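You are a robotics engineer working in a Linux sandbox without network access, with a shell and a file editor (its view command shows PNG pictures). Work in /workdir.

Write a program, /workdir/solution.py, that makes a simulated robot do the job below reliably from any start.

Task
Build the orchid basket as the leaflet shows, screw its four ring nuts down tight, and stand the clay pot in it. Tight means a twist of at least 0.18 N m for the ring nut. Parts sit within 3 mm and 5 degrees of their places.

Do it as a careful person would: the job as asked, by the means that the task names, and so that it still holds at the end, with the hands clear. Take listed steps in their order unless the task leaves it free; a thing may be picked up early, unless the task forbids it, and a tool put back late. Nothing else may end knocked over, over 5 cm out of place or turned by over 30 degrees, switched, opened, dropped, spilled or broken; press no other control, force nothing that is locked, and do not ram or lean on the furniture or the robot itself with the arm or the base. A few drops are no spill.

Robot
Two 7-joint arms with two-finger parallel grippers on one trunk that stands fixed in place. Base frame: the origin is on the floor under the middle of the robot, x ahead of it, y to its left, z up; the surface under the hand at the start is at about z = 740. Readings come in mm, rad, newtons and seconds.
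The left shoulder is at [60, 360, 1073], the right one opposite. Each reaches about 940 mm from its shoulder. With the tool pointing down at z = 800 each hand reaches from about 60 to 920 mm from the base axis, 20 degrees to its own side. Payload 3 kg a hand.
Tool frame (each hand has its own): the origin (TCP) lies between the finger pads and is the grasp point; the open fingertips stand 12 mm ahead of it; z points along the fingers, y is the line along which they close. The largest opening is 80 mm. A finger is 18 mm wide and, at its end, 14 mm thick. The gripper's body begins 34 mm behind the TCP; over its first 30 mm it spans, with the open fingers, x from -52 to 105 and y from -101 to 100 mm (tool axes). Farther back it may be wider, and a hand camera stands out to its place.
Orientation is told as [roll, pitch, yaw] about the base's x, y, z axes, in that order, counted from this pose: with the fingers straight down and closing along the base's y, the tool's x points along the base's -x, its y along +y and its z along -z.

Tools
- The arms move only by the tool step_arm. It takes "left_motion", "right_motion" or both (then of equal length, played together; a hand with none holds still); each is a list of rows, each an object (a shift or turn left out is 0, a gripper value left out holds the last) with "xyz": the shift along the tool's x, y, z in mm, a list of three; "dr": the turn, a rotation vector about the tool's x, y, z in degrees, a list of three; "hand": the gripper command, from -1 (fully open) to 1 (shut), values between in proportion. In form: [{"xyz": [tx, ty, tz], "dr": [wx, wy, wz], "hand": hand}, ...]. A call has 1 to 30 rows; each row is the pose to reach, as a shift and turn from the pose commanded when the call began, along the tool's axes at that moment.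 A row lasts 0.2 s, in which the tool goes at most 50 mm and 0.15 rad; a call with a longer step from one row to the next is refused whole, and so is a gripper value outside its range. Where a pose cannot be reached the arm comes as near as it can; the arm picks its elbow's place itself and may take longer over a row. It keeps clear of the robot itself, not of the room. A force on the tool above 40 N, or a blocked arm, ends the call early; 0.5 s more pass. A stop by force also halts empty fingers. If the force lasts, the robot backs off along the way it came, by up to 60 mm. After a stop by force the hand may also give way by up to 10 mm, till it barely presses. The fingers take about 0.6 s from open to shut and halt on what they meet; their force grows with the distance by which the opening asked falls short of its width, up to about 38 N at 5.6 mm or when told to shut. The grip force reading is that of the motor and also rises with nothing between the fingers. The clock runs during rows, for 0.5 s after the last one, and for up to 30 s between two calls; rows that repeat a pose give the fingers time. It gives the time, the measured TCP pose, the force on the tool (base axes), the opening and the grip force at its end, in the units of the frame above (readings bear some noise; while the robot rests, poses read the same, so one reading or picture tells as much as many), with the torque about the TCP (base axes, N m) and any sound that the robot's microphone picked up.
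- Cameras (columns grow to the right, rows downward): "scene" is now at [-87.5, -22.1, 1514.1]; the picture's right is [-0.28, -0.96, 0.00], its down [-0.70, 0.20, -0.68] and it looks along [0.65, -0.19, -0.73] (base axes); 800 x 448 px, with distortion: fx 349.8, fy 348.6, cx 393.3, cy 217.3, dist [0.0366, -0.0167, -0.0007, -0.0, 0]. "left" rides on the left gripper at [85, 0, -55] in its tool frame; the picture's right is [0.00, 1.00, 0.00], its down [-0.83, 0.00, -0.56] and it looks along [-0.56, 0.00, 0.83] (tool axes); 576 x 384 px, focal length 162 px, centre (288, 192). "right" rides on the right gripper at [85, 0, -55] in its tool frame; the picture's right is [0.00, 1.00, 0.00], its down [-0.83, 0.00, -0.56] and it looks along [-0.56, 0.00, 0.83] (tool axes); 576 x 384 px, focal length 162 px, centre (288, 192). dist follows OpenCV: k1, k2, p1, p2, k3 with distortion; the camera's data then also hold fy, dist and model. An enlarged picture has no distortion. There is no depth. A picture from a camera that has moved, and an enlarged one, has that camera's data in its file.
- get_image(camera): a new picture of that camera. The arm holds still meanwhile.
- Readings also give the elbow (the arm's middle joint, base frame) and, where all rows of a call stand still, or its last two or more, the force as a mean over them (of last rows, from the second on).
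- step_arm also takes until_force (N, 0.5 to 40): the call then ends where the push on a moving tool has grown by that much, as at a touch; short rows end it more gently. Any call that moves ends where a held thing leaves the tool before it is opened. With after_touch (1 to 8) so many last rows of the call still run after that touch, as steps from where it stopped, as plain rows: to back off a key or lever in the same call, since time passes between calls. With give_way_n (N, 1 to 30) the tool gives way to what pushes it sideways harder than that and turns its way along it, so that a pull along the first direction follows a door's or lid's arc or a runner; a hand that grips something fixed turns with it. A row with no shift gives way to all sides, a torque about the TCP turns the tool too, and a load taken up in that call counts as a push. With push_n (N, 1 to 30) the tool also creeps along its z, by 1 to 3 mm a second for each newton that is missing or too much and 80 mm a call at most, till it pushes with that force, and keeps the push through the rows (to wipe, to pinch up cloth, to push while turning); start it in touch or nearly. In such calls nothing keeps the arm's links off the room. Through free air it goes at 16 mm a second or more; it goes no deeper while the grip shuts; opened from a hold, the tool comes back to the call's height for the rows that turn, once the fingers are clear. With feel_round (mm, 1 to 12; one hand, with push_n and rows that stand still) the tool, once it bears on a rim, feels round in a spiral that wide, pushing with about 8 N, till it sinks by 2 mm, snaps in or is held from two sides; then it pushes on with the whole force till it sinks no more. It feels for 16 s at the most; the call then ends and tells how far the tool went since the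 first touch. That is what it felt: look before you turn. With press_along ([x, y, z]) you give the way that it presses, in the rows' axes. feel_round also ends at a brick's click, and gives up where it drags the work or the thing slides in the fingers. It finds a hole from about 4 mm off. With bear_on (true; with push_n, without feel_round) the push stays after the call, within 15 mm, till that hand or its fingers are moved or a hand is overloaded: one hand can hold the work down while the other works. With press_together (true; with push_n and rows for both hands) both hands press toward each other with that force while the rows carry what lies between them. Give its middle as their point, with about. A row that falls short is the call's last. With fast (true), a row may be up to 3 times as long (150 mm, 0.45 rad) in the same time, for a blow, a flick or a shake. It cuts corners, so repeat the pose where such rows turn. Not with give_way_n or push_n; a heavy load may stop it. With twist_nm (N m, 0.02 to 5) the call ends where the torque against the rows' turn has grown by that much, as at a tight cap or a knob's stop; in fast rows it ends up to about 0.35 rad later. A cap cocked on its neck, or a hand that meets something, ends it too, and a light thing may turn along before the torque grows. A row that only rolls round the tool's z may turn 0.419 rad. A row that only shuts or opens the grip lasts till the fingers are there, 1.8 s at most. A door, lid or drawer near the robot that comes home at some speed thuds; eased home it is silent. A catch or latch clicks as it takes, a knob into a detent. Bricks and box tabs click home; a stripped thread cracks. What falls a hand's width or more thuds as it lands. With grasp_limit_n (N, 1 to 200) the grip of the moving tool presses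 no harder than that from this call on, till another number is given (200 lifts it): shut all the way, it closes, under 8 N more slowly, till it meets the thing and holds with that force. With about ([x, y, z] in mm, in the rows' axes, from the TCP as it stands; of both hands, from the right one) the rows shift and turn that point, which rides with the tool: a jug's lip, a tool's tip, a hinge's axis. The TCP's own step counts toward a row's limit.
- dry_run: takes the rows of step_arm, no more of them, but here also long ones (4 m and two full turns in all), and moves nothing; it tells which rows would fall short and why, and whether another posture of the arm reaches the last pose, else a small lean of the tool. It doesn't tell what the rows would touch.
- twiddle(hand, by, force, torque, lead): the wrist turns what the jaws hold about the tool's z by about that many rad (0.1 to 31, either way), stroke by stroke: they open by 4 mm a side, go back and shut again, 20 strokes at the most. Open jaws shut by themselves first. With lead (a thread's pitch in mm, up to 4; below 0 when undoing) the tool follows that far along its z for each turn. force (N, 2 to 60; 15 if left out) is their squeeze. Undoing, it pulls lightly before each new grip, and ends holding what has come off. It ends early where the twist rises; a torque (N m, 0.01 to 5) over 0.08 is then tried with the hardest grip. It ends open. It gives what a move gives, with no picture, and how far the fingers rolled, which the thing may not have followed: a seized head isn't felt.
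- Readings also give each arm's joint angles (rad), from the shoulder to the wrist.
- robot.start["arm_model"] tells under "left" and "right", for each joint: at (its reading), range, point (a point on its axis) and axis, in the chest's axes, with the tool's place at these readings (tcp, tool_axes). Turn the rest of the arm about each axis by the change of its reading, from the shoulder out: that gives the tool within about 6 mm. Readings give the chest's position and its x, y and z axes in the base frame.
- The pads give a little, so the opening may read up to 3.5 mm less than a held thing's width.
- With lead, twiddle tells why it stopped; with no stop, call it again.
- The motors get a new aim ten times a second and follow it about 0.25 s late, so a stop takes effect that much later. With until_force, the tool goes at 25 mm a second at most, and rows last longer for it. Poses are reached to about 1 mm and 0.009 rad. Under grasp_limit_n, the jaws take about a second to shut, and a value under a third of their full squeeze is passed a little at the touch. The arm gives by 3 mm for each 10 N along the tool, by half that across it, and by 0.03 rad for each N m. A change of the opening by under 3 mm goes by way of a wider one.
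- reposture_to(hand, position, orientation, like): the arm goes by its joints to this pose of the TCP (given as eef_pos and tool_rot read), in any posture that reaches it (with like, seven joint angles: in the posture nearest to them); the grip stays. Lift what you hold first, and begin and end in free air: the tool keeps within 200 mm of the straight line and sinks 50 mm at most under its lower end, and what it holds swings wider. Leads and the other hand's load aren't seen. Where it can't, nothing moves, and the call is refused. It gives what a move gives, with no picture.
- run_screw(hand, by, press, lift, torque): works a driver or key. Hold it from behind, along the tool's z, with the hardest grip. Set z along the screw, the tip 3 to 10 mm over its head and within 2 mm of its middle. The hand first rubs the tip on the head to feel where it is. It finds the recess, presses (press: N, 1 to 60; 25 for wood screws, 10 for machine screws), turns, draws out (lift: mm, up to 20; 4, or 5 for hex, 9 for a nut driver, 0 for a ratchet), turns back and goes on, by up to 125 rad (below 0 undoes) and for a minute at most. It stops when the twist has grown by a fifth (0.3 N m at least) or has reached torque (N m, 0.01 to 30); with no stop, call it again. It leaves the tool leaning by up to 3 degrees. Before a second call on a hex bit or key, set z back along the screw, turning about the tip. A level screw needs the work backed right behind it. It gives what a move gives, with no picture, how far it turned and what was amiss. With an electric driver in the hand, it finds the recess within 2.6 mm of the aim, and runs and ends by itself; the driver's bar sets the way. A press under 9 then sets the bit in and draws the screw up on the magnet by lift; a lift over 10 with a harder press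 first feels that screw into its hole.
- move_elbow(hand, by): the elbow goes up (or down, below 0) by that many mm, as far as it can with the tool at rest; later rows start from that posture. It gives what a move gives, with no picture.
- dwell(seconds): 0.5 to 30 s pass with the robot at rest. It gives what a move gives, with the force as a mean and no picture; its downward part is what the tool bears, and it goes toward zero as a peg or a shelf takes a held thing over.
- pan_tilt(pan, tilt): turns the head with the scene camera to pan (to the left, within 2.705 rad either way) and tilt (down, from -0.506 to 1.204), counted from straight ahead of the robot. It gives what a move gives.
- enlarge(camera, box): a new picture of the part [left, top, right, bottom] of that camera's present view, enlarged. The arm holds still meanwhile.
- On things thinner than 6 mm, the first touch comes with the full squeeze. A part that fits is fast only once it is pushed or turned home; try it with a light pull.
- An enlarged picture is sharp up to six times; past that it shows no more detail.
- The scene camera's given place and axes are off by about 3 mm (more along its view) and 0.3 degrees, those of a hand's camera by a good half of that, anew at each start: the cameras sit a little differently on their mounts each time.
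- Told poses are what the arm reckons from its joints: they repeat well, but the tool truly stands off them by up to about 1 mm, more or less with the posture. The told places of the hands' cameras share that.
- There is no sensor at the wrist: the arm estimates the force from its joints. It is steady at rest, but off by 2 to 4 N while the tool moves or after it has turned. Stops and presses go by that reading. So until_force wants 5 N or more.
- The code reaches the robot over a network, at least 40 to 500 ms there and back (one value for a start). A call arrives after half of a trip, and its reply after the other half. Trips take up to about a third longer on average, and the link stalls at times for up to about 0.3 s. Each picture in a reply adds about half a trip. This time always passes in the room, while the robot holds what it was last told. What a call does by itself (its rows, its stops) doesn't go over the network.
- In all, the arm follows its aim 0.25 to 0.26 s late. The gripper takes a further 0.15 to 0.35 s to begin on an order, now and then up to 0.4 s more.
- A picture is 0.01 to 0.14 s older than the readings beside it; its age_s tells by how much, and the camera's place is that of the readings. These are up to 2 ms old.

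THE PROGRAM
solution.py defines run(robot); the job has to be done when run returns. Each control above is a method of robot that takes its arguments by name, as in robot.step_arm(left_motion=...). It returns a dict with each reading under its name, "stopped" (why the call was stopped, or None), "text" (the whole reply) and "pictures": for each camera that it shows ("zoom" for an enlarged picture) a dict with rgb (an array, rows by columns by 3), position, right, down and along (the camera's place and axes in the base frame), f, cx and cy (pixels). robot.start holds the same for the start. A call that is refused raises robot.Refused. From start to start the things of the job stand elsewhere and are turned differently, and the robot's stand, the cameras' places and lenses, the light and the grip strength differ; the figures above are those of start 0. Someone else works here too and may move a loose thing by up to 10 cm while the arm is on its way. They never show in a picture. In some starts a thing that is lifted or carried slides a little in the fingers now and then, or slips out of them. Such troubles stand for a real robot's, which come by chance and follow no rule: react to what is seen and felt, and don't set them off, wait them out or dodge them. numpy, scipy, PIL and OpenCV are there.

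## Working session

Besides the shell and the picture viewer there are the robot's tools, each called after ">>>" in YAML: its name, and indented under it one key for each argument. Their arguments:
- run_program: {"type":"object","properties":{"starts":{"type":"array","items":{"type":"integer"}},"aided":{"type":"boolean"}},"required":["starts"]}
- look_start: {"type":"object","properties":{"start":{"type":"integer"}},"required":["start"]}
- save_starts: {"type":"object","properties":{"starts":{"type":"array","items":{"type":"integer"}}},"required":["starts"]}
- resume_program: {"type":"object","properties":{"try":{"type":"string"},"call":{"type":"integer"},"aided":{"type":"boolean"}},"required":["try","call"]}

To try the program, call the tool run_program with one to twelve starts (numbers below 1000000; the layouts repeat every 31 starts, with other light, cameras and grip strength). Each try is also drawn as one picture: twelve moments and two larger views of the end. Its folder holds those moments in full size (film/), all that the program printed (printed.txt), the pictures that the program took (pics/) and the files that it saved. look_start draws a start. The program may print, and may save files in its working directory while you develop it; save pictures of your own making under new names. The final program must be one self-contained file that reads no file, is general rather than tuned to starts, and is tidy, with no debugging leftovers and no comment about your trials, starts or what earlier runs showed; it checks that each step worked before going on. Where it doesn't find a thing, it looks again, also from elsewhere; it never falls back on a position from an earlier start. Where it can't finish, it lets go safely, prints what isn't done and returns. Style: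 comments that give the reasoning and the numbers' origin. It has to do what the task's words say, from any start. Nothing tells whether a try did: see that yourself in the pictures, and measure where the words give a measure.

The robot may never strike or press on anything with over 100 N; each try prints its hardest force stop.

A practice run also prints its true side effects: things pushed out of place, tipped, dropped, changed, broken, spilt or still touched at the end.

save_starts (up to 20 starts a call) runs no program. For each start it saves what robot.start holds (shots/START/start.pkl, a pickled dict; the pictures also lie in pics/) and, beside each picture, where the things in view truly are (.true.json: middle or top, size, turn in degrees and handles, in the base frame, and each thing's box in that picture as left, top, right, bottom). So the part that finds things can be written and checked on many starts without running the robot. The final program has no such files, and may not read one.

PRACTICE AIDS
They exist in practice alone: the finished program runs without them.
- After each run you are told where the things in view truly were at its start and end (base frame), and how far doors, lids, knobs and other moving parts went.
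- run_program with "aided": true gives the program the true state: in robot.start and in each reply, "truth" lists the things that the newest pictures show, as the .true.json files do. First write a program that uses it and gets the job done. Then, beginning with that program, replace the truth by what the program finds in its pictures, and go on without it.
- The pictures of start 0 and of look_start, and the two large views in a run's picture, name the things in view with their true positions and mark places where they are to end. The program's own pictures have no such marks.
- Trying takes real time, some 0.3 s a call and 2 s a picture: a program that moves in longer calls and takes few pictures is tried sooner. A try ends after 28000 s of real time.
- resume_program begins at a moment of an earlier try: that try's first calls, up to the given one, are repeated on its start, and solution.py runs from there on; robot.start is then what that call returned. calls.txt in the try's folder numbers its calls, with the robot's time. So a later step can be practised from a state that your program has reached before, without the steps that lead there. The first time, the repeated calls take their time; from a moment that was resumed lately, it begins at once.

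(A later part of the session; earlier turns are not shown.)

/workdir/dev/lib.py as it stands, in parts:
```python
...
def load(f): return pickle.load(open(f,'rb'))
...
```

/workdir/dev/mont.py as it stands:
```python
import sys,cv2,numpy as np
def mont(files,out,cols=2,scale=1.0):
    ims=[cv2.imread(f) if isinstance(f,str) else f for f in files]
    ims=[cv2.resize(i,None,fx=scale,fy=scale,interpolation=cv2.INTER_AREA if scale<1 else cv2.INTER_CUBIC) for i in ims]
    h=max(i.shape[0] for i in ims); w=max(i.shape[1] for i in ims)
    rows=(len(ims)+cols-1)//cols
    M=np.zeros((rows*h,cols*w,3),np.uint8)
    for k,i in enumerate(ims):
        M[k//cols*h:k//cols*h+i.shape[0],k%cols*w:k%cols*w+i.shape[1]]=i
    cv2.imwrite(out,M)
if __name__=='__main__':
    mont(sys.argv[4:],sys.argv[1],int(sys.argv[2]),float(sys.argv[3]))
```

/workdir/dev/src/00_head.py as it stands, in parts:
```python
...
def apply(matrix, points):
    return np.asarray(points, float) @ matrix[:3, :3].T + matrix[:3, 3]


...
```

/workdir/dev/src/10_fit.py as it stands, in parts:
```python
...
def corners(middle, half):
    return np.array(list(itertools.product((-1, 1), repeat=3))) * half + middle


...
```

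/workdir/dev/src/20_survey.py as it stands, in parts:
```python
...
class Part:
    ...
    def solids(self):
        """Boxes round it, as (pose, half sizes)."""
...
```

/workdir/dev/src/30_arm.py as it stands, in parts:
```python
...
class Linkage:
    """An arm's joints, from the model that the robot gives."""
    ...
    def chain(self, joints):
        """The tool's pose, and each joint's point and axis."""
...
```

>>> run_program:
  starts: [124,125,126,127,128,129,130,143,144,145,146,147]
  aided: true

```text
start 124: the program ran to its end; ended at 1644 s after 844 calls; force stops 0; side effects: none; picture: runs/031_start124/film.png
truly, at the start (base frame, mm): basket floor middle [665.0, -214.0, 792.0], turned 142.0 degrees; dark slat middle [515.0, -89.0, 748.0], turned 88.0 degrees; dark slat middle [563.0, 42.0, 748.0], turned -83.0 degrees; pale slat middle [474.0, -341.0, 748.0], turned -112.0 degrees; pale slat middle [580.0, -477.0, 748.0], turned -90.0 degrees; dark slat middle [622.0, 71.0, 748.0], turned -85.0 degrees; dark slat middle [688.0, 37.0, 748.0], turned 90.0 degrees; pale slat middle [503.0, -534.0, 748.0], turned -95.0 degrees; pale slat middle [683.0, -451.0, 748.0], turned -56.0 degrees; dark slat middle [734.0, 20.0, 748.0], turned -89.0 degrees; dark slat middle [884.0, 105.0, 748.0], turned -77.0 degrees; clay pot middle [842.0, -518.0, 785.0], turned 147.0 degrees; ring nut middle [441.0, -79.0, 761.0], turned -137.0 degrees; ring nut middle [463.0, 32.0, 761.0], turned 68.0 degrees; ring nut middle [456.0, -506.0, 761.0], turned -5.0 degrees; ring nut middle [447.0, -181.0, 761.0], turned 83.0 degrees
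truly, at the end (base frame, mm): basket floor middle [455.0, 77.0, 792.0], turned 108.0 degrees; dark slat middle [475.0, 14.0, 796.0], turned 18.0 degrees; dark slat middle [434.0, 140.0, 764.0], turned -162.0 degrees; pale slat middle [517.0, 97.0, 780.0], turned -72.0 degrees; pale slat middle [392.0, 56.0, 780.0], turned 108.0 degrees; dark slat middle [434.0, 139.0, 796.0], turned 18.0 degrees; dark slat middle [476.0, 14.0, 764.0], turned 18.0 degrees; pale slat middle [392.0, 56.0, 812.0], turned 108.0 degrees; pale slat middle [517.0, 98.0, 812.0], turned 108.0 degrees; dark slat middle [475.0, 15.0, 828.0], turned -162.0 degrees; dark slat middle [434.0, 139.0, 828.0], turned -162.0 degrees; clay pot middle [455.0, 78.0, 809.0], turned 1.0 degrees; ring nut middle [413.0, -7.0, 857.0], turned 118.0 degrees; ring nut middle [371.0, 119.0, 857.0], turned 126.0 degrees; ring nut middle [538.0, 35.0, 857.0], turned -60.0 degrees; ring nut middle [497.0, 160.0, 857.0], turned 130.0 degrees
Trying again: the nut has slid in the fingers
Trying again: the right arm did not arrive (stopped in row 12 (right hand): the held thing left the tool; the commanded pose is now the measured one)
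Trying again: the fallen nut part slipped out of the fingers
Trying again: the nut part did not come down on the table
Trying again: the right arm did not arrive (stopped in row 17 (right hand): the held thing left the tool; the commanded pose is now the measured one)
The basket is built.

start 125: the program ran to its end; ended at 1529 s after 753 calls; force stops 0; side effects: none; picture: runs/031_start125/film.png
truly, at the start (base frame, mm): basket floor middle [768.0, -137.0, 792.0], turned 157.0 degrees; dark slat middle [465.0, 129.0, 748.0], turned -73.0 degrees; dark slat middle [588.0, 115.0, 748.0], turned -63.0 degrees; pale slat middle [607.0, -351.0, 748.0], turned -158.0 degrees; pale slat middle [660.0, 6.0, 748.0], turned 6.0 degrees; dark slat middle [680.0, 197.0, 748.0], turned 97.0 degrees; dark slat middle [755.0, 119.0, 748.0], turned -83.0 degrees; pale slat middle [726.0, -345.0, 748.0], turned -90.0 degrees; pale slat middle [772.0, -369.0, 748.0], turned -88.0 degrees; dark slat middle [838.0, 63.0, 748.0], turned -81.0 degrees; dark slat middle [884.0, 228.0, 748.0], turned -33.0 degrees; clay pot middle [871.0, -420.0, 785.0], turned 119.0 degrees; ring nut middle [575.0, -192.0, 761.0], turned -39.0 degrees; ring nut middle [548.0, -108.0, 761.0], turned 44.0 degrees; ring nut middle [453.0, -256.0, 761.0], turned 79.0 degrees; ring nut middle [509.0, 12.0, 761.0], turned -57.0 degrees
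truly, at the end (base frame, mm): basket floor middle [460.0, 89.0, 792.0], turned 132.0 degrees; dark slat middle [415.0, 138.0, 764.0], turned -138.0 degrees; dark slat middle [504.0, 39.0, 764.0], turned -138.0 degrees; pale slat middle [411.0, 44.0, 780.0], turned -48.0 degrees; pale slat middle [508.0, 133.0, 780.0], turned -48.0 degrees; dark slat middle [415.0, 137.0, 796.0], turned 42.0 degrees; dark slat middle [503.0, 40.0, 796.0], turned -138.0 degrees; pale slat middle [508.0, 132.0, 812.0], turned -48.0 degrees; pale slat middle [411.0, 44.0, 812.0], turned 132.0 degrees; dark slat middle [415.0, 137.0, 828.0], turned -138.0 degrees; dark slat middle [503.0, 40.0, 828.0], turned -138.0 degrees; clay pot middle [461.0, 89.0, 809.0], turned -19.0 degrees; ring nut middle [455.0, -5.0, 857.0], turned 115.0 degrees; ring nut middle [366.0, 93.0, 857.0], turned 127.0 degrees; ring nut middle [464.0, 182.0, 857.0], turned 136.0 degrees; ring nut middle [553.0, 84.0, 857.0], turned -47.0 degrees
The basket is built.

start 126: the program ran to its end; ended at 1392 s after 798 calls; force stops 0; side effects: none; picture: runs/031_start126/film.png
truly, at the start (base frame, mm): basket floor middle [671.0, -97.0, 792.0], turned -91.0 degrees; dark slat middle [580.0, 125.0, 748.0], turned -85.0 degrees; dark slat middle [634.0, 139.0, 748.0], turned -91.0 degrees; pale slat middle [438.0, -315.0, 748.0], turned -161.0 degrees; pale slat middle [587.0, -343.0, 748.0], turned -109.0 degrees; dark slat middle [430.0, 38.0, 748.0], turned -38.0 degrees; dark slat middle [699.0, 106.0, 748.0], turned -106.0 degrees; pale slat middle [811.0, -119.0, 748.0], turned -78.0 degrees; pale slat middle [741.0, -423.0, 748.0], turned 69.0 degrees; dark slat middle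 [784.0, 124.0, 748.0], turned -85.0 degrees; dark slat middle [825.0, 115.0, 748.0], turned -90.0 degrees; clay pot middle [889.0, -418.0, 785.0], turned 101.0 degrees; ring nut middle [484.0, -71.0, 761.0], turned -92.0 degrees; ring nut middle [493.0, -166.0, 761.0], turned 126.0 degrees; ring nut middle [620.0, -204.0, 761.0], turned 180.0 degrees; ring nut middle [545.0, -79.0, 761.0], turned 72.0 degrees
truly, at the end (base frame, mm): basket floor middle [434.0, -10.0, 792.0], turned -113.0 degrees; dark slat middle [459.0, 51.0, 764.0], turned -23.0 degrees; dark slat middle [459.0, 51.0, 796.0], turned -23.0 degrees; pale slat middle [495.0, -35.0, 780.0], turned 67.0 degrees; pale slat middle [373.0, 15.0, 780.0], turned -112.0 degrees; dark slat middle [409.0, -71.0, 764.0], turned 157.0 degrees; dark slat middle [409.0, -71.0, 796.0], turned 158.0 degrees; pale slat middle [373.0, 15.0, 812.0], turned -113.0 degrees; pale slat middle [495.0, -35.0, 812.0], turned 67.0 degrees; dark slat middle [459.0, 50.0, 828.0], turned -23.0 degrees; dark slat middle [409.0, -71.0, 828.0], turned 157.0 degrees; clay pot middle [434.0, -12.0, 809.0], turned -103.0 degrees; ring nut middle [399.0, 76.0, 857.0], turned -47.0 degrees; ring nut middle [470.0, -96.0, 857.0], turned 112.0 degrees; ring nut middle [520.0, 25.0, 857.0], turned -38.0 degrees; ring nut middle [348.0, -46.0, 857.0], turned 132.0 degrees
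Trying again: the right arm did not arrive (stopped in row 7 (right hand): the arm was blocked (forearm on something outside); the commanded pose is now the measured one)
Trying again: the pale part is not seen in the hand
The basket is built.

start 127: the program ran to its end; ended at 1325 s after 729 calls; force stops 0; side effects: none; picture: runs/031_start127/film.png
truly, at the start (base frame, mm): basket floor middle [621.0, -117.0, 792.0], turned -88.0 degrees; dark slat middle [400.0, 128.0, 748.0], turned 177.0 degrees; dark slat middle [446.0, -48.0, 748.0], turned 178.0 degrees; pale slat middle [515.0, -354.0, 748.0], turned -90.0 degrees; pale slat middle [394.0, -208.0, 748.0], turned 162.0 degrees; dark slat middle [521.0, 189.0, 748.0], turned 99.0 degrees; dark slat middle [699.0, 149.0, 748.0], turned 99.0 degrees; pale slat middle [596.0, -348.0, 748.0], turned 116.0 degrees; pale slat middle [671.0, -345.0, 748.0], turned -90.0 degrees; dark slat middle [602.0, 169.0, 748.0], turned 117.0 degrees; dark slat middle [832.0, 210.0, 748.0], turned 132.0 degrees; clay pot middle [754.0, -347.0, 785.0], turned 96.0 degrees; ring nut middle [508.0, -214.0, 761.0], turned -126.0 degrees; ring nut middle [706.0, 4.0, 761.0], turned -134.0 degrees; ring nut middle [466.0, -371.0, 761.0], turned -27.0 degrees; ring nut middle [443.0, 79.0, 761.0], turned -135.0 degrees
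truly, at the end (base frame, mm): basket floor middle [500.0, 6.0, 792.0], turned -125.0 degrees; dark slat middle [462.0, -48.0, 764.0], turned 146.0 degrees; dark slat middle [537.0, 61.0, 796.0], turned 145.0 degrees; pale slat middle [445.0, 43.0, 780.0], turned 56.0 degrees; pale slat middle [446.0, 44.0, 812.0], turned 55.0 degrees; dark slat middle [462.0, -48.0, 796.0], turned -35.0 degrees; dark slat middle [537.0, 60.0, 828.0], turned 145.0 degrees; pale slat middle [554.0, -31.0, 780.0], turned -125.0 degrees; pale slat middle [554.0, -31.0, 812.0], turned 55.0 degrees; dark slat middle [537.0, 61.0, 764.0], turned 145.0 degrees; dark slat middle [462.0, -48.0, 828.0], turned -35.0 degrees; clay pot middle [498.0, 5.0, 809.0], turned 60.0 degrees; ring nut middle [516.0, -86.0, 857.0], turned -85.0 degrees; ring nut middle [483.0, 98.0, 857.0], turned -59.0 degrees; ring nut middle [591.0, 23.0, 857.0], turned 112.0 degrees; ring nut middle [408.0, -11.0, 857.0], turned -74.0 degrees
The basket is built.

start 128: the program ran to its end; ended at 1302 s after 759 calls; force stops 0; side effects: none; picture: runs/031_start128/film.png
truly, at the start (base frame, mm): basket floor middle [680.0, -107.0, 792.0], turned -86.0 degrees; dark slat middle [405.0, 141.0, 748.0], turned -85.0 degrees; dark slat middle [540.0, 135.0, 748.0], turned -71.0 degrees; pale slat middle [482.0, -156.0, 748.0], turned -4.0 degrees; pale slat middle [786.0, -82.0, 748.0], turned 89.0 degrees; dark slat middle [629.0, 109.0, 748.0], turned -84.0 degrees; dark slat middle [675.0, 115.0, 748.0], turned -90.0 degrees; pale slat middle [504.0, -402.0, 748.0], turned 173.0 degrees; pale slat middle [710.0, -245.0, 748.0], turned -176.0 degrees; dark slat middle [732.0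, 136.0, 748.0], turned 88.0 degrees; dark slat middle [885.0, 195.0, 748.0], turned 52.0 degrees; clay pot middle [768.0, -411.0, 785.0], turned 57.0 degrees; ring nut middle [581.0, -284.0, 761.0], turned 68.0 degrees; ring nut middle [527.0, -52.0, 761.0], turned 2.0 degrees; ring nut middle [402.0, -49.0, 761.0], turned -101.0 degrees; ring nut middle [440.0, -311.0, 761.0], turned -73.0 degrees
truly, at the end (base frame, mm): basket floor middle [502.0, -59.0, 792.0], turned -116.0 degrees; dark slat middle [473.0, -119.0, 796.0], turned 154.0 degrees; dark slat middle [473.0, -119.0, 764.0], turned 154.0 degrees; pale slat middle [561.0, -88.0, 780.0], turned 64.0 degrees; pale slat middle [561.0, -88.0, 812.0], turned 64.0 degrees; dark slat middle [530.0, 0.0, 764.0], turned -26.0 degrees; dark slat middle [530.0, 0.0, 796.0], turned -26.0 degrees; pale slat middle [442.0, -31.0, 812.0], turned 64.0 degrees; pale slat middle [442.0, -31.0, 780.0], turned -116.0 degrees; dark slat middle [474.0, -119.0, 828.0], turned -26.0 degrees; dark slat middle [530.0, 0.0, 828.0], turned -26.0 degrees; clay pot middle [500.0, -60.0, 809.0], turned 26.0 degrees; ring nut middle [533.0, -147.0, 857.0], turned 96.0 degrees; ring nut middle [590.0, -28.0, 857.0], turned 111.0 degrees; ring nut middle [471.0, 29.0, 857.0], turned -75.0 degrees; ring nut middle [414.0, -90.0, 857.0], turned -81.0 degrees
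Trying again: the pot part is not where it was
The basket is built.

start 129: the program ran to its end; ended at 1567 s after 813 calls; force stops 0; side effects: none; picture: runs/031_start129/film.png
truly, at the start (base frame, mm): basket floor middle [659.0, -130.0, 792.0], turned -90.0 degrees; dark slat middle [553.0, 51.0, 748.0], turned 161.0 degrees; dark slat middle [449.0, -118.0, 748.0], turned -87.0 degrees; pale slat middle [586.0, -315.0, 748.0], turned -91.0 degrees; pale slat middle [648.0, -338.0, 748.0], turned -88.0 degrees; dark slat middle [669.0, 128.0, 748.0], turned -93.0 degrees; dark slat middle [749.0, 115.0, 748.0], turned 90.0 degrees; pale slat middle [820.0, -444.0, 748.0], turned -18.0 degrees; pale slat middle [514.0, -317.0, 748.0], turned 104.0 degrees; dark slat middle [510.0, 199.0, 748.0], turned -114.0 degrees; dark slat middle [878.0, 168.0, 748.0], turned 151.0 degrees; clay pot middle [815.0, -335.0, 785.0], turned 90.0 degrees; ring nut middle [702.0, -289.0, 761.0], turned -40.0 degrees; ring nut middle [806.0, -82.0, 761.0], turned 118.0 degrees; ring nut middle [809.0, 6.0, 761.0], turned 8.0 degrees; ring nut middle [811.0, -149.0, 761.0], turned 14.0 degrees
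truly, at the end (base frame, mm): basket floor middle [459.0, 6.0, 792.0], turned -134.0 degrees; dark slat middle [414.0, -42.0, 796.0], turned 136.0 degrees; dark slat middle [413.0, -42.0, 764.0], turned -44.0 degrees; pale slat middle [507.0, -39.0, 780.0], turned -134.0 degrees; pale slat middle [411.0, 52.0, 812.0], turned -134.0 degrees; dark slat middle [504.0, 54.0, 796.0], turned -44.0 degrees; dark slat middle [504.0, 53.0, 828.0], turned 136.0 degrees; pale slat middle [507.0, -39.0, 812.0], turned 46.0 degrees; pale slat middle [411.0, 51.0, 780.0], turned 46.0 degrees; dark slat middle [505.0, 54.0, 764.0], turned -44.0 degrees; dark slat middle [414.0, -42.0, 828.0], turned 136.0 degrees; clay pot middle [459.0, 7.0, 809.0], turned 46.0 degrees; ring nut middle [461.0, -87.0, 857.0], turned 93.0 degrees; ring nut middle [553.0, 8.0, 857.0], turned -68.0 degrees; ring nut middle [366.0, 4.0, 857.0], turned 101.0 degrees; ring nut middle [457.0, 99.0, 857.0], turned 111.0 degrees
Trying again: the pale part is not seen in the hand
Trying again: the nut has slid in the fingers
The basket is built.

start 130: the program ran to its end; ended at 1195 s after 748 calls; force stops 0; side effects: none; picture: runs/031_start130/film.png
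truly, at the start (base frame, mm): basket floor middle [700.0, -110.0, 792.0], turned -90.0 degrees; dark slat middle [563.0, 101.0, 748.0], turned -34.0 degrees; dark slat middle [487.0, -84.0, 748.0], turned -13.0 degrees; pale slat middle [548.0, -376.0, 748.0], turned -100.0 degrees; pale slat middle [527.0, -232.0, 748.0], turned 5.0 degrees; dark slat middle [678.0, 109.0, 748.0], turned -97.0 degrees; dark slat middle [729.0, 132.0, 748.0], turned 93.0 degrees; pale slat middle [623.0, -375.0, 748.0], turned -93.0 degrees; pale slat middle [686.0, -361.0, 748.0], turned -80.0 degrees; dark slat middle [787.0, 99.0, 748.0], turned -94.0 degrees; dark slat middle [840.0, 134.0, 748.0], turned -91.0 degrees; clay pot middle [800.0, -358.0, 785.0], turned 180.0 degrees; ring nut middle [564.0, -164.0, 761.0], turned -81.0 degrees; ring nut middle [649.0, 276.0, 761.0], turned 64.0 degrees; ring nut middle [811.0, -143.0, 761.0], turned 71.0 degrees; ring nut middle [476.0, -396.0, 761.0], turned 107.0 degrees
truly, at the end (base frame, mm): basket floor middle [463.0, 127.0, 792.0], turned -125.0 degrees; dark slat middle [425.0, 73.0, 796.0], turned -35.0 degrees; dark slat middle [500.0, 181.0, 764.0], turned -35.0 degrees; pale slat middle [409.0, 164.0, 780.0], turned 55.0 degrees; pale slat middle [517.0, 89.0, 780.0], turned -125.0 degrees; dark slat middle [425.0, 73.0, 764.0], turned -35.0 degrees; dark slat middle [500.0, 181.0, 796.0], turned 145.0 degrees; pale slat middle [517.0, 89.0, 812.0], turned -125.0 degrees; pale slat middle [409.0, 164.0, 812.0], turned 55.0 degrees; dark slat middle [500.0, 180.0, 828.0], turned -35.0 degrees; dark slat middle [426.0, 73.0, 828.0], turned -34.0 degrees; clay pot middle [461.0, 127.0, 809.0], turned -34.0 degrees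; ring nut middle [371.0, 110.0, 857.0], turned -64.0 degrees; ring nut middle [480.0, 35.0, 857.0], turned -56.0 degrees; ring nut middle [555.0, 144.0, 857.0], turned 121.0 degrees; ring nut middle [446.0, 218.0, 857.0], turned -55.0 degrees
The basket is built.

start 143: the program ran to its end; ended at 1315 s after 757 calls; force stops 0; side effects: none; picture: runs/031_start143/film.png
truly, at the start (base frame, mm): basket floor middle [629.0, -146.0, 792.0], turned 6.0 degrees; dark slat middle [473.0, 162.0, 748.0], turned -57.0 degrees; dark slat middle [617.0, 121.0, 748.0], turned -96.0 degrees; pale slat middle [566.0, -450.0, 748.0], turned 163.0 degrees; pale slat middle [497.0, -320.0, 748.0], turned 48.0 degrees; dark slat middle [681.0, 88.0, 748.0], turned -91.0 degrees; dark slat middle [739.0, 105.0, 748.0], turned -89.0 degrees; pale slat middle [770.0, -95.0, 748.0], turned 106.0 degrees; pale slat middle [690.0, -372.0, 748.0], turned -84.0 degrees; dark slat middle [780.0, 144.0, 748.0], turned -91.0 degrees; dark slat middle [827.0, 110.0, 748.0], turned -97.0 degrees; clay pot middle [870.0, -410.0, 785.0], turned -139.0 degrees; ring nut middle [574.0, -30.0, 761.0], turned -24.0 degrees; ring nut middle [780.0, -274.0, 761.0], turned -3.0 degrees; ring nut middle [455.0, -110.0, 761.0], turned 148.0 degrees; ring nut middle [835.0, -5.0, 761.0], turned -62.0 degrees
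truly, at the end (base frame, mm): basket floor middle [438.0, -6.0, 792.0], turned -41.0 degrees; dark slat middle [487.0, -49.0, 764.0], turned -131.0 degrees; dark slat middle [387.0, 36.0, 764.0], turned -130.0 degrees; pale slat middle [480.0, 44.0, 812.0], turned 139.0 degrees; pale slat middle [395.0, -57.0, 780.0], turned -41.0 degrees; dark slat middle [487.0, -49.0, 796.0], turned -131.0 degrees; dark slat middle [387.0, 36.0, 796.0], turned -130.0 degrees; pale slat middle [480.0, 44.0, 780.0], turned 139.0 degrees; pale slat middle [395.0, -56.0, 812.0], turned -41.0 degrees; dark slat middle [487.0, -49.0, 828.0], turned -131.0 degrees; dark slat middle [388.0, 37.0, 828.0], turned -131.0 degrees; clay pot middle [438.0, -5.0, 809.0], turned -88.0 degrees; ring nut middle [445.0, -99.0, 857.0], turned -92.0 degrees; ring nut middle [430.0, 87.0, 857.0], turned 111.0 degrees; ring nut middle [531.0, 1.0, 857.0], turned 119.0 degrees; ring nut middle [344.0, -13.0, 857.0], turned 98.0 degrees
Trying again: the nut part did not come down on the table
Trying again: the nut part did not come down on the table
The basket is built.

start 144: the program ran to its end; ended at 1318 s after 752 calls; force stops 0; side effects: none; picture: runs/031_start144/film.png
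truly, at the start (base frame, mm): basket floor middle [704.0, -76.0, 792.0], turned -96.0 degrees; dark slat middle [482.0, -25.0, 748.0], turned 138.0 degrees; dark slat middle [474.0, 103.0, 748.0], turned 14.0 degrees; pale slat middle [537.0, -237.0, 748.0], turned 93.0 degrees; pale slat middle [635.0, -320.0, 748.0], turned -94.0 degrees; dark slat middle [674.0, 210.0, 748.0], turned -81.0 degrees; dark slat middle [758.0, 132.0, 748.0], turned -66.0 degrees; pale slat middle [675.0, -335.0, 748.0], turned -90.0 degrees; pale slat middle [733.0, -281.0, 748.0], turned 104.0 degrees; dark slat middle [608.0, 167.0, 748.0], turned -87.0 degrees; dark slat middle [839.0, 145.0, 748.0], turned -84.0 degrees; clay pot middle [850.0, -417.0, 785.0], turned -26.0 degrees; ring nut middle [582.0, -330.0, 761.0], turned 93.0 degrees; ring nut middle [826.0, -11.0, 761.0], turned -5.0 degrees; ring nut middle [591.0, -198.0, 761.0], turned 136.0 degrees; ring nut middle [793.0, -312.0, 761.0], turned -109.0 degrees
truly, at the end (base frame, mm): basket floor middle [457.0, 15.0, 792.0], turned -138.0 degrees; dark slat middle [506.0, 59.0, 796.0], turned 132.0 degrees; dark slat middle [506.0, 59.0, 764.0], turned 132.0 degrees; pale slat middle [501.0, -34.0, 780.0], turned 42.0 degrees; pale slat middle [413.0, 64.0, 780.0], turned -138.0 degrees; dark slat middle [408.0, -29.0, 796.0], turned -48.0 degrees; dark slat middle [506.0, 59.0, 828.0], turned -48.0 degrees; pale slat middle [413.0, 64.0, 812.0], turned -138.0 degrees; pale slat middle [501.0, -34.0, 812.0], turned -138.0 degrees; dark slat middle [408.0, -29.0, 764.0], turned -48.0 degrees; dark slat middle [408.0, -30.0, 828.0], turned -48.0 degrees; clay pot middle [457.0, 13.0, 809.0], turned 107.0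 degrees; ring nut middle [452.0, -78.0, 857.0], turned -83.0 degrees; ring nut middle [550.0, 10.0, 857.0], turned 110.0 degrees; ring nut middle [462.0, 108.0, 857.0], turned -64.0 degrees; ring nut middle [363.0, 20.0, 857.0], turned 109.0 degrees
Trying again: the nut part is not where it was
The basket is built.

start 145: the program ran to its end; ended at 1411 s after 762 calls; force stops 0; side effects: none; picture: runs/031_start145/film.png
truly, at the start (base frame, mm): basket floor middle [649.0, -126.0, 792.0], turned -92.0 degrees; dark slat middle [422.0, 160.0, 748.0], turned -128.0 degrees; dark slat middle [558.0, 152.0, 748.0], turned 115.0 degrees; pale slat middle [454.0, -410.0, 748.0], turned -165.0 degrees; pale slat middle [442.0, -115.0, 748.0], turned 86.0 degrees; dark slat middle [633.0, 113.0, 748.0], turned -87.0 degrees; dark slat middle [685.0, 143.0, 748.0], turned -90.0 degrees; pale slat middle [645.0, -349.0, 748.0], turned -77.0 degrees; pale slat middle [769.0, -121.0, 748.0], turned 83.0 degrees; dark slat middle [726.0, 123.0, 748.0], turned -95.0 degrees; dark slat middle [792.0, 129.0, 748.0], turned -94.0 degrees; clay pot middle [765.0, -335.0, 785.0], turned 90.0 degrees; ring nut middle [522.0, -252.0, 761.0], turned 53.0 degrees; ring nut middle [428.0, -272.0, 761.0], turned 61.0 degrees; ring nut middle [535.0, 13.0, 761.0], turned -175.0 degrees; ring nut middle [563.0, -307.0, 761.0], turned -137.0 degrees
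truly, at the end (base frame, mm): basket floor middle [494.0, 2.0, 792.0], turned -121.0 degrees; dark slat middle [460.0, -54.0, 796.0], turned 149.0 degrees; dark slat middle [528.0, 59.0, 764.0], turned 149.0 degrees; pale slat middle [551.0, -32.0, 812.0], turned 59.0 degrees; pale slat middle [438.0, 36.0, 780.0], turned 59.0 degrees; dark slat middle [460.0, -54.0, 764.0], turned -31.0 degrees; dark slat middle [528.0, 59.0, 796.0], turned -31.0 degrees; pale slat middle [438.0, 36.0, 812.0], turned 59.0 degrees; pale slat middle [551.0, -32.0, 780.0], turned 59.0 degrees; dark slat middle [528.0, 59.0, 828.0], turned -31.0 degrees; dark slat middle [460.0, -54.0, 828.0], turned -31.0 degrees; clay pot middle [492.0, 3.0, 809.0], turned 57.0 degrees; ring nut middle [517.0, -88.0, 857.0], turned 109.0 degrees; ring nut middle [585.0, 25.0, 857.0], turned 120.0 degrees; ring nut middle [472.0, 93.0, 857.0], turned 127.0 degrees; ring nut middle [404.0, -20.0, 857.0], turned -60.0 degrees
The basket is built.

start 146: the program ran to its end; ended at 1199 s after 716 calls; force stops 0; side effects: none; picture: runs/031_start146/film.png
truly, at the start (base frame, mm): basket floor middle [741.0, -101.0, 792.0], turned -103.0 degrees; dark slat middle [470.0, -37.0, 748.0], turned -168.0 degrees; dark slat middle [532.0, 89.0, 748.0], turned 123.0 degrees; pale slat middle [465.0, -327.0, 748.0], turned -146.0 degrees; pale slat middle [621.0, -308.0, 748.0], turned -95.0 degrees; dark slat middle [661.0, 108.0, 748.0], turned -86.0 degrees; dark slat middle [714.0, 155.0, 748.0], turned -88.0 degrees; pale slat middle [760.0, -295.0, 748.0], turned -89.0 degrees; pale slat middle [704.0, -359.0, 748.0], turned -105.0 degrees; dark slat middle [768.0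, 99.0, 748.0], turned -85.0 degrees; dark slat middle [812.0, 105.0, 748.0], turned -90.0 degrees; clay pot middle [867.0, -423.0, 785.0], turned 158.0 degrees; ring nut middle [456.0, -180.0, 761.0], turned -78.0 degrees; ring nut middle [503.0, -231.0, 761.0], turned 102.0 degrees; ring nut middle [557.0, -433.0, 761.0], turned 98.0 degrees; ring nut middle [616.0, -139.0, 761.0], turned -72.0 degrees
truly, at the end (base frame, mm): basket floor middle [472.0, 33.0, 792.0], turned -142.0 degrees; dark slat middle [419.0, -8.0, 764.0], turned -52.0 degrees; dark slat middle [523.0, 73.0, 796.0], turned -52.0 degrees; pale slat middle [431.0, 85.0, 812.0], turned -143.0 degrees; pale slat middle [512.0, -19.0, 780.0], turned -143.0 degrees; dark slat middle [524.0, 73.0, 764.0], turned -52.0 degrees; dark slat middle [419.0, -7.0, 796.0], turned -53.0 degrees; pale slat middle [431.0, 85.0, 780.0], turned -142.0 degrees; pale slat middle [511.0, -19.0, 812.0], turned -142.0 degrees; dark slat middle [524.0, 73.0, 828.0], turned -52.0 degrees; dark slat middle [420.0, -7.0, 828.0], turned -52.0 degrees; clay pot middle [473.0, 32.0, 809.0], turned -70.0 degrees; ring nut middle [460.0, -60.0, 857.0], turned -87.0 degrees; ring nut middle [379.0, 45.0, 857.0], turned 110.0 degrees; ring nut middle [564.0, 21.0, 857.0], turned -67.0 degrees; ring nut middle [484.0, 126.0, 857.0], turned 115.0 degrees
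The basket is built.

start 147: the program ran to its end; ended at 1442 s after 763 calls; force stops 0; side effects: none; picture: runs/031_start147/film.png
truly, at the start (base frame, mm): basket floor middle [684.0, -133.0, 792.0], turned -89.0 degrees; dark slat middle [578.0, 149.0, 748.0], turned -100.0 degrees; dark slat middle [443.0, -87.0, 748.0], turned -38.0 degrees; pale slat middle [561.0, -361.0, 748.0], turned -88.0 degrees; pale slat middle [621.0, -325.0, 748.0], turned -97.0 degrees; dark slat middle [686.0, 81.0, 748.0], turned -89.0 degrees; dark slat middle [734.0, 133.0, 748.0], turned -86.0 degrees; pale slat middle [667.0, -348.0, 748.0], turned -93.0 degrees; pale slat middle [845.0, -451.0, 748.0], turned -5.0 degrees; dark slat middle [791.0, 94.0, 748.0], turned -84.0 degrees; dark slat middle [925.0, 218.0, 748.0], turned 106.0 degrees; clay pot middle [759.0, -305.0, 785.0], turned 98.0 degrees; ring nut middle [807.0, -26.0, 761.0], turned 98.0 degrees; ring nut middle [505.0, 96.0, 761.0], turned 104.0 degrees; ring nut middle [512.0, -260.0, 761.0], turned -172.0 degrees; ring nut middle [483.0, -208.0, 761.0], turned 113.0 degrees
truly, at the end (base frame, mm): basket floor middle [498.0, -30.0, 792.0], turned -120.0 degrees; dark slat middle [531.0, 27.0, 764.0], turned -30.0 degrees; dark slat middle [466.0, -87.0, 764.0], turned -30.0 degrees; pale slat middle [441.0, 3.0, 780.0], turned -120.0 degrees; pale slat middle [556.0, -63.0, 780.0], turned 60.0 degrees; dark slat middle [531.0, 27.0, 796.0], turned -30.0 degrees; dark slat middle [466.0, -87.0, 796.0], turned 150.0 degrees; pale slat middle [442.0, 3.0, 812.0], turned -120.0 degrees; pale slat middle [556.0, -63.0, 812.0], turned -120.0 degrees; dark slat middle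 [531.0, 27.0, 828.0], turned -30.0 degrees; dark slat middle [466.0, -87.0, 828.0], turned -30.0 degrees; clay pot middle [498.0, -31.0, 809.0], turned 68.0 degrees; ring nut middle [589.0, -6.0, 857.0], turned -65.0 degrees; ring nut middle [408.0, -54.0, 857.0], turned 112.0 degrees; ring nut middle [523.0, -120.0, 857.0], turned -85.0 degrees; ring nut middle [474.0, 60.0, 857.0], turned 121.0 degrees
The basket is built.
```

```bash
cd /workdir/runs; grep -n -B8 -A6 "blocked" 031_start126/log.txt | cut -c1-220; grep -n -B5 -A4 "blocked" 031_start126/calls.log | cut -c1-220
```

```text
5-13    look_round d[ -0.6  -0.1 -21. ] dyaw 0.7 tilt 0 q 0.67
6-23 carry_out r nut [483.5 -73.3 -89.4] o24 tilt 0 [ 458.8 -225.  -179.4]
7-25    look_round d[ -0.6  -0.6 -21. ] dyaw 1.4 tilt 0 q 0.72
8-35 carry_out r dark [433.1  37.5 141.8] o27 tilt 0 [433.8 200.  141.8]
9-37    look_round d[-0.3 -1.7  0. ] dyaw 0.0 tilt 0 q 0.79
10-47 carry_out r floor [673.9 -96.4  89.3] o24 tilt 0 [445.    0.   89.3]
11-49    look_round d[ -1.    0.8 -52. ] dyaw 0.8 tilt 0 q 0.63
12-59 calibrate t=124.9 real 160
13:63 !! calibrate Trouble('the right arm did not arrive (stopped in row 7 (right hand): the arm was blocked (forearm on something outside); the commanded pose is now the measured one)') q 0 [0. 0. 0. 0. 0. 0.]
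14-63 recover t=132.1 real 167
15-63 survey 
16-74    survey True {'dark': 6, 'pale': 4, 'nut': 4, 'pot': 1}[] TRUE []
17-74 calibrate t=144.9 real 193
18-76    look_at_basket q 0.70 d[ -2.2  -0.7 -51.4] dyaw 0.5 tilt 0
19-78    look_at_basket q 0.68 d[  3.    0.4 -51.3] dyaw 0.5 tilt 0
58-58 123.9 step r 1  [378.3 -65.2 819.8] [  0.3   0.1 -45.7] o 24.4 F [ 0.7 -0.1 -1. ] Tz 0.05  
59-59 124.9 step r 2  [377.7 -65.8 889.1] [  0.3   0.1 -45.6] o 24.4 F [ 0.4 -0.4  0. ] Tz 0.11  
60-60 126.1 repo r 0  [377.9 -65.7 889.2] [  0.3   0.1 -45.7] o 24.4 F [ 0.1 -0.8  0.2] Tz 0.14  
61-61 127.6 repo r 0  [377.9 -65.7 889.2] [  0.3   0.1 -45.7] o 24.4 F [ 0.4 -0.8 -0.3] Tz 0.14  
62-62 129.5 repo r 0  [377.9 -65.7 889.2] [  0.3   0.1 -45.7] o 24.4 F [ 0.6 -0.5 -0.1] Tz 0.14  
63:63 132.1 step r 9  [ 378.9 -229.3 1001.5] [ -0.1  -0.3 -20.6] o 80.0 F [ 0.2  0.9 -0.3] Tz 0.16 stopped in row 7 (right hand): the arm was blocked (forearm on something outside); the commanded pose is now the measured
64-64 133.7 step r 5  [ 499.1 -190.3 1072.3] [-0.1 17.3 -0.1] o 80.0 F [ 0.   0.2 -1.4] Tz 0.06  
65-65 enlarge r [132, 27, 444, 235]
66-66 135.4 step r 5  [ 679.6 -190.5 1095.4] [0.1 0.3 0.3] o 80.0 F [-0.3  0.2 -1.2] Tz 0.03  
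67-67 enlarge r [132, 27, 444, 235]
```

View /workdir/runs/031_start126/film.png

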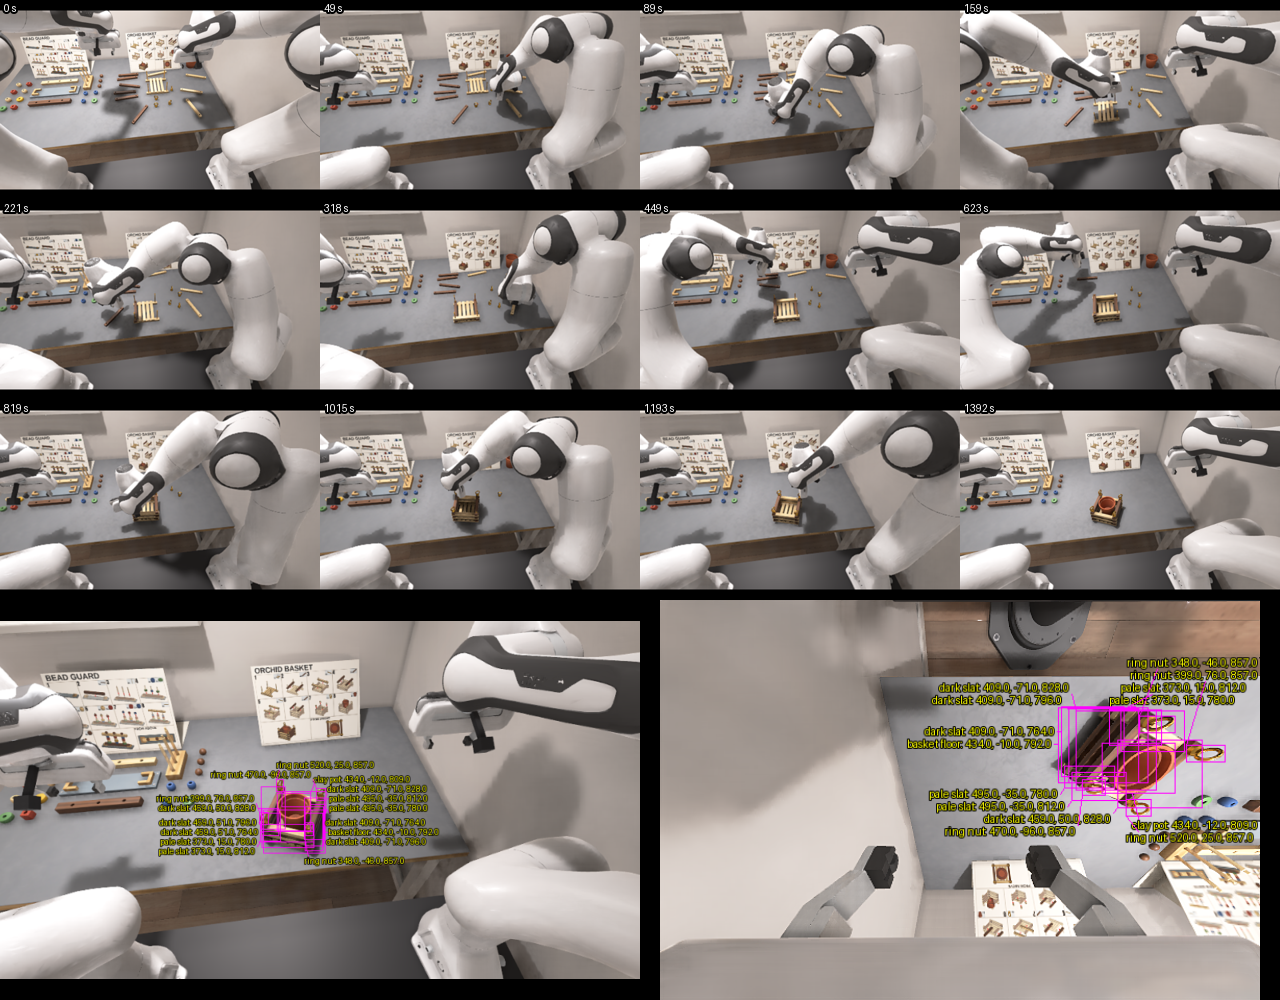

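```bash
cd /workdir/runs/031_start126; ls | grep -v -E "^(p|st)[0-9]+\.pkl" | head; sed -n '58,65p' calls.txt | cut -c1-700; python3 - <<'EOF'
import pickle
d=pickle.load(open('st59.pkl','rb')); print(d['scene']['wall'], d['scene']['front'])
EOF
ls film; cd /workdir/dev; cat lib.py | head -40
```

```text
calls.log
calls.txt
film
film.png
log.txt
pics
printed.txt
solution.py
58 123.9 s step_arm
59 124.9 s step_arm
60 126.1 s reposture_to
61 127.6 s reposture_to
62 129.5 s reposture_to
63 132.1 s step_arm
64 133.7 s step_arm
65 133.8 s enlarge
-530.6987919743431 283.84785818673856
00_0s.png
01_49s.png
02_89s.png
03_159s.png
04_221s.png
05_318s.png
06_449s.png
07_623s.png
08_819s.png
09_1015s.png
10_1193s.png
11_1392s.png
import glob,pickle,sys,time
sys.path.insert(0,'/workdir/dev')
from mont import mont
exec(''.join(open(f).read() for f in sorted(glob.glob('/workdir/dev/src/*.py'))))
np.set_printoptions(precision=2,suppress=True,linewidth=200)
def load(f): return pickle.load(open(f,'rb'))
def tool(d):
    T=np.eye(4); T[:3,:3]=d['R']; T[:3,3]=d['p']; return T
def tpose(t):
    z={'b':740,'c':t['centre'][2]-45,'r':t['centre'][2]-21}.get(t['name'][0],t['centre'][2])
    return flat(*t['centre'][:2],z,math.radians(t['yaw']))
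def draw(im,view,shape,T,col=(0,255,0),k=1):
    P,N,W=edge_points(view,shape,T)
    for u,n,w in zip(view.project(P),N,W):
        u=(u+.5)*k-.5
        cv2.circle(im,(int(u[0]*16+.5),int(u[1]*16+.5)),8,(255,0,255) if w.any() else col,-1,cv2.LINE_AA,4)
def canvas(view,k=1): return cv2.resize(view.rgb[...,::-1].copy(),None,fx=k,fy=k,interpolation=cv2.INTER_CUBIC)
def short(T): return np.r_[T[:3,3],np.degrees(Rotation.from_matrix(T[:3,:3]).as_euler('xyz'))]
def surveys():
    fs=glob.glob('/workdir/runs/01[367]_start*/survey.pkl')
    return {int(f.split('start')[1].split('/')[0])%31:f for f in fs}
def pv(run,n,err=None):
    """view, tool, truth of a picture logged by the Spy"""
    d=load(glob.glob(f'/workdir/runs/{run:03d}_*/p{n}.pkl')[0] if isinstance(run,int) else f'{run}/p{n}.pkl'); pic=d['pic']; pic['rgb']=cv2.imdecode(d['png'],1)
    T=pose(d['pos']); T[:3,:3]=Rotation.from_euler('xyz',d['rot']).as_matrix()@DOWN[:3,:3]
    v=View(pic,[(T,hand_boxes(d['opening']))])
    if err is not None: v.eye-=T[:3,:3]@np.array(err)
    return v,T,d['truth']
def tnear(tr,word,xy): return min((t for t in tr if word in t['name']),key=lambda t:math.hypot(t['centre'][0]-xy[0],t['centre'][1]-xy[1]))
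def errs(run):
    import re
    l=[l for l in open(f'{run}/log.txt') if '  calibrate' in l and 'None' not in l][-1]
    v=[float(x) for x in re.findall(r'-?\d+\.\d*',l.split('calibrate')[1])]; return {'r':v[:3],'l':v[3:]}
def pvc(run,n):
    run=f'/workdir/runs/{run}'
    side=[l.split()[2] for l in open(f'{run}/calls.log') if l.split()[0]==str(n)][0]
    return pv(run,n,errs(run)[side])
def crop(v,P,shape=None,f=None,k=4,r=200):
    u=((v.project(np.asarray(P,float))+.5)*k).astype(int)+r; im=canvas(v,k)
    if shape is not None: draw(im,v,shape,f,k=k)
```

```bash
cd /workdir; cat > solution.py <<'EOF'
import pickle
def run(robot):
    s = robot.start
    print(s['text'][:1500])
    pickle.dump({k: v for k, v in s.items() if k != 'pictures'}, open('s.pkl', 'wb'))
    robot.pan_tilt(pan=-1.1, tilt=0.5)
    robot.get_image(camera='scene')
EOF
```

```text
(no output)
```

>>> resume_program:
  try: "runs/031_start126"
  call: 63

```text
start 126: the program ran to its end; ended at 134 s after 2 calls; force stops 0; side effects: none; picture: runs/032_start126/film.png
truly, at the start (base frame, mm): basket floor middle [671.0, -97.0, 792.0], turned -91.0 degrees; dark slat middle [580.0, 125.0, 748.0], turned -85.0 degrees; dark slat middle [634.0, 139.0, 748.0], turned -91.0 degrees; pale slat middle [438.0, -315.0, 748.0], turned -161.0 degrees; pale slat middle [587.0, -343.0, 748.0], turned -109.0 degrees; dark slat middle [430.0, 38.0, 748.0], turned -38.0 degrees; dark slat middle [699.0, 106.0, 748.0], turned -106.0 degrees; pale slat middle [811.0, -119.0, 748.0], turned -78.0 degrees; pale slat middle [741.0, -423.0, 748.0], turned 69.0 degrees; dark slat middle [784.0, 124.0, 748.0], turned -85.0 degrees; dark slat middle [825.0, 115.0, 748.0], turned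 -90.0 degrees; clay pot middle [889.0, -418.0, 785.0], turned 101.0 degrees; ring nut middle [484.0, -71.0, 761.0], turned -92.0 degrees; ring nut middle [493.0, -166.0, 761.0], turned 126.0 degrees; ring nut middle [620.0, -204.0, 761.0], turned 180.0 degrees; ring nut middle [545.0, -79.0, 761.0], turned 72.0 degrees
truly, at the end (base frame, mm): basket floor middle [445.0, 0.0, 792.0], turned -91.0 degrees; dark slat middle [580.0, 125.0, 748.0], turned -85.0 degrees; dark slat middle [634.0, 139.0, 748.0], turned -91.0 degrees; pale slat middle [438.0, -315.0, 748.0], turned -161.0 degrees; pale slat middle [587.0, -343.0, 748.0], turned -109.0 degrees; dark slat middle [434.0, 201.0, 748.0], turned -39.0 degrees; dark slat middle [699.0, 106.0, 748.0], turned -106.0 degrees; pale slat middle [811.0, -119.0, 748.0], turned -78.0 degrees; pale slat middle [741.0, -423.0, 748.0], turned 69.0 degrees; dark slat middle [784.0, 124.0, 748.0], turned -85.0 degrees; dark slat middle [825.0, 115.0, 748.0], turned -90.0 degrees; clay pot middle [889.0, -418.0, 785.0], turned 101.0 degrees; ring nut middle [460.0, -225.0, 761.0], turned -180.0 degrees; ring nut middle [493.0, -166.0, 761.0], turned 126.0 degrees; ring nut middle [620.0, -204.0, 761.0], turned 180.0 degrees; ring nut middle [559.0, -250.0, 761.0], turned 72.0 degrees
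clock: 132.1
left_eef_pos: [381.3, 448.9, 1050.4]
left_tool_rot: [0.004, -0.002, -0.002]
left_ft_force: [0.0, -1.1, -0.7]
left_ft_torque: [0.05, 0.02, -0.23]
left_opening: 80.0
left_grasp_force: 0.1
left_joint angles: [-0.096, -0.677, -0.168, 2.747, -0.122, 1.066, -0.169]
left_elbow: [-75.0, 361.1, 1370.0]
right_eef_pos: [378.8, -229.4, 1001.3]
right_tool_rot: [-0.002, -0.005, -0.359]
right_ft_force: [0.2, 0.9, -0.3]
right_ft_torque: [-0.25, -0.03, 0.16]
right_opening: 80.0
right_grasp_force: 0.1
right_joint angles: [0.592, -0.56, -0.211, 2.798, -0.148, 0.895, 0.866]
right_elbow: [-12.9, -430.0, 1383.9]
right joints allow a turn about the tool's z of: [2.094, -5.236]
the right forearm leant on something, up to 62 N
chest position: [0.1, -0.4, 1073.0]
chest axes: [[1.0, 0.0, -0.0002], [0.0, 1.0, 0.0001], [0.0002, -0.0001, 1.0]]
head pan, tilt: [-0.122, 0.862]
hardest press of base, trunk or arm so far: 48 N
stops so far: 1
stopped in row 7 (right hand): the arm was blocked (forearm on something outside); the commanded pose is now the measured one
```

```bash
cd /workdir/dev; export OMP_NUM_THREADS=1 OPENBLAS_NUM_THREADS=1; ls ../runs/032_start126/pics | tail -3; cat > d7.py <<'EOF'
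from lib import *
st=load('/workdir/shots/2/start.pkl'); s=load('/workdir/runs/032_start126/s.pkl')
print([k for k in s])
L=Linkage(s if 'arm_model' in s else st,'right'); q=np.array(s['right_joint angles'])
T,P,A=L.chain(q); print(T[:3,3],P[3])
for f,h in L.solids(q): print(apply(f,corners((0,0,0),h))[:,1].min(), f[:3,3])
print(L.shoulder)
import glob
for r in sorted(glob.glob('/workdir/runs/03[01]_start*')+glob.glob('/workdir/runs/029_start*')):
    f=sorted(glob.glob(r+'/st*.pkl'))
    d=load(f[0]) if f else None
    d=[x for x in (load(g) for g in f[:3]) if x['scene']['wall']]
    n=int(r.split('start')[1]); print(n,n%31,round(d[0]['scene']['wall']),end='; ')
EOF
python d7.py; grep -l -E "blocked|leant" ../runs/0{29,30,31}_*/calls.log
```

```text
083_scene.json
083_scene.png
['stopped', 'text', 'clock', 'left_eef_pos', 'left_tool_rot', 'left_ft_force', 'left_ft_torque', 'left_opening', 'left_grasp_force', 'left_joint angles', 'left_elbow', 'right_eef_pos', 'right_tool_rot', 'right_ft_force', 'right_ft_torque', 'right_opening', 'right_grasp_force', 'right_joint angles', 'right_elbow', "right joints allow a turn about the tool's z of", 'the right forearm leant on something, up to 62 N', 'chest position', 'chest axes', 'head pan, tilt', 'hardest press of base, trunk or arm so far', 'stops so far', 'stopped in row 7 (right hand)', 'arm_model']
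[ 378.83 -229.35 1001.52] [ -12.75 -430.29 1383.51]
-566.9644037125232 [ -12.75 -430.29 1383.51]
-450.2476362588984 [ 180.01 -295.68 1301.54]
-343.92785064767634 [ 282.9  -239.23 1208.12]
-297.12999739630476 [ 377.96 -229.01 1193.52]
[  60.1  -360.4  1072.95]
100 7 -527; 101 8 -529; 102 9 -578; 103 10 -579; 104 11 -526; 105 12 -582; 106 13 -628; 107 14 -526; 108 15 -527; 109 16 -525; 110 17 -530; 111 18 -531; 112 19 -531; 113 20 -534; 114 21 -524; 115 22 -529; 116 23 -527; 117 24 -530; 118 25 -527; 119 26 -576; 120 27 -526; 121 28 -580; 122 29 -578; 123 30 -530; 124 0 -625; 125 1 -530; 126 2 -531; 127 3 -526; 128 4 -532; 129 5 -528; 130 6 -527; 143 19 -524; 144 20 -530; 145 21 -530; 146 22 -527; 147 23 -529; ../runs/031_start126/calls.log
```

View /workdir/runs/032_start126/pics/083_scene.png

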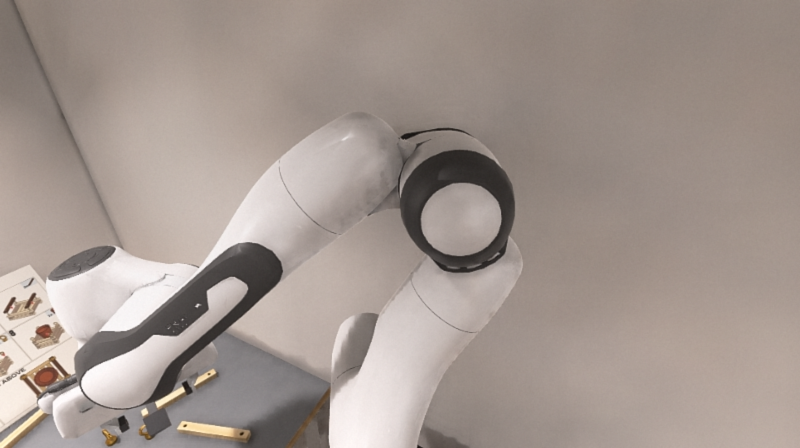

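```bash
cd /workdir; cat > solution.py <<'EOF'
import pickle
def run(robot):
    s = robot.start
    print(s['right_joint angles'], s['right_elbow'])
    pickle.dump({k: v for k, v in s.items() if k != 'pictures'}, open('s.pkl', 'wb'))
EOF
```

```text
(no output)
```

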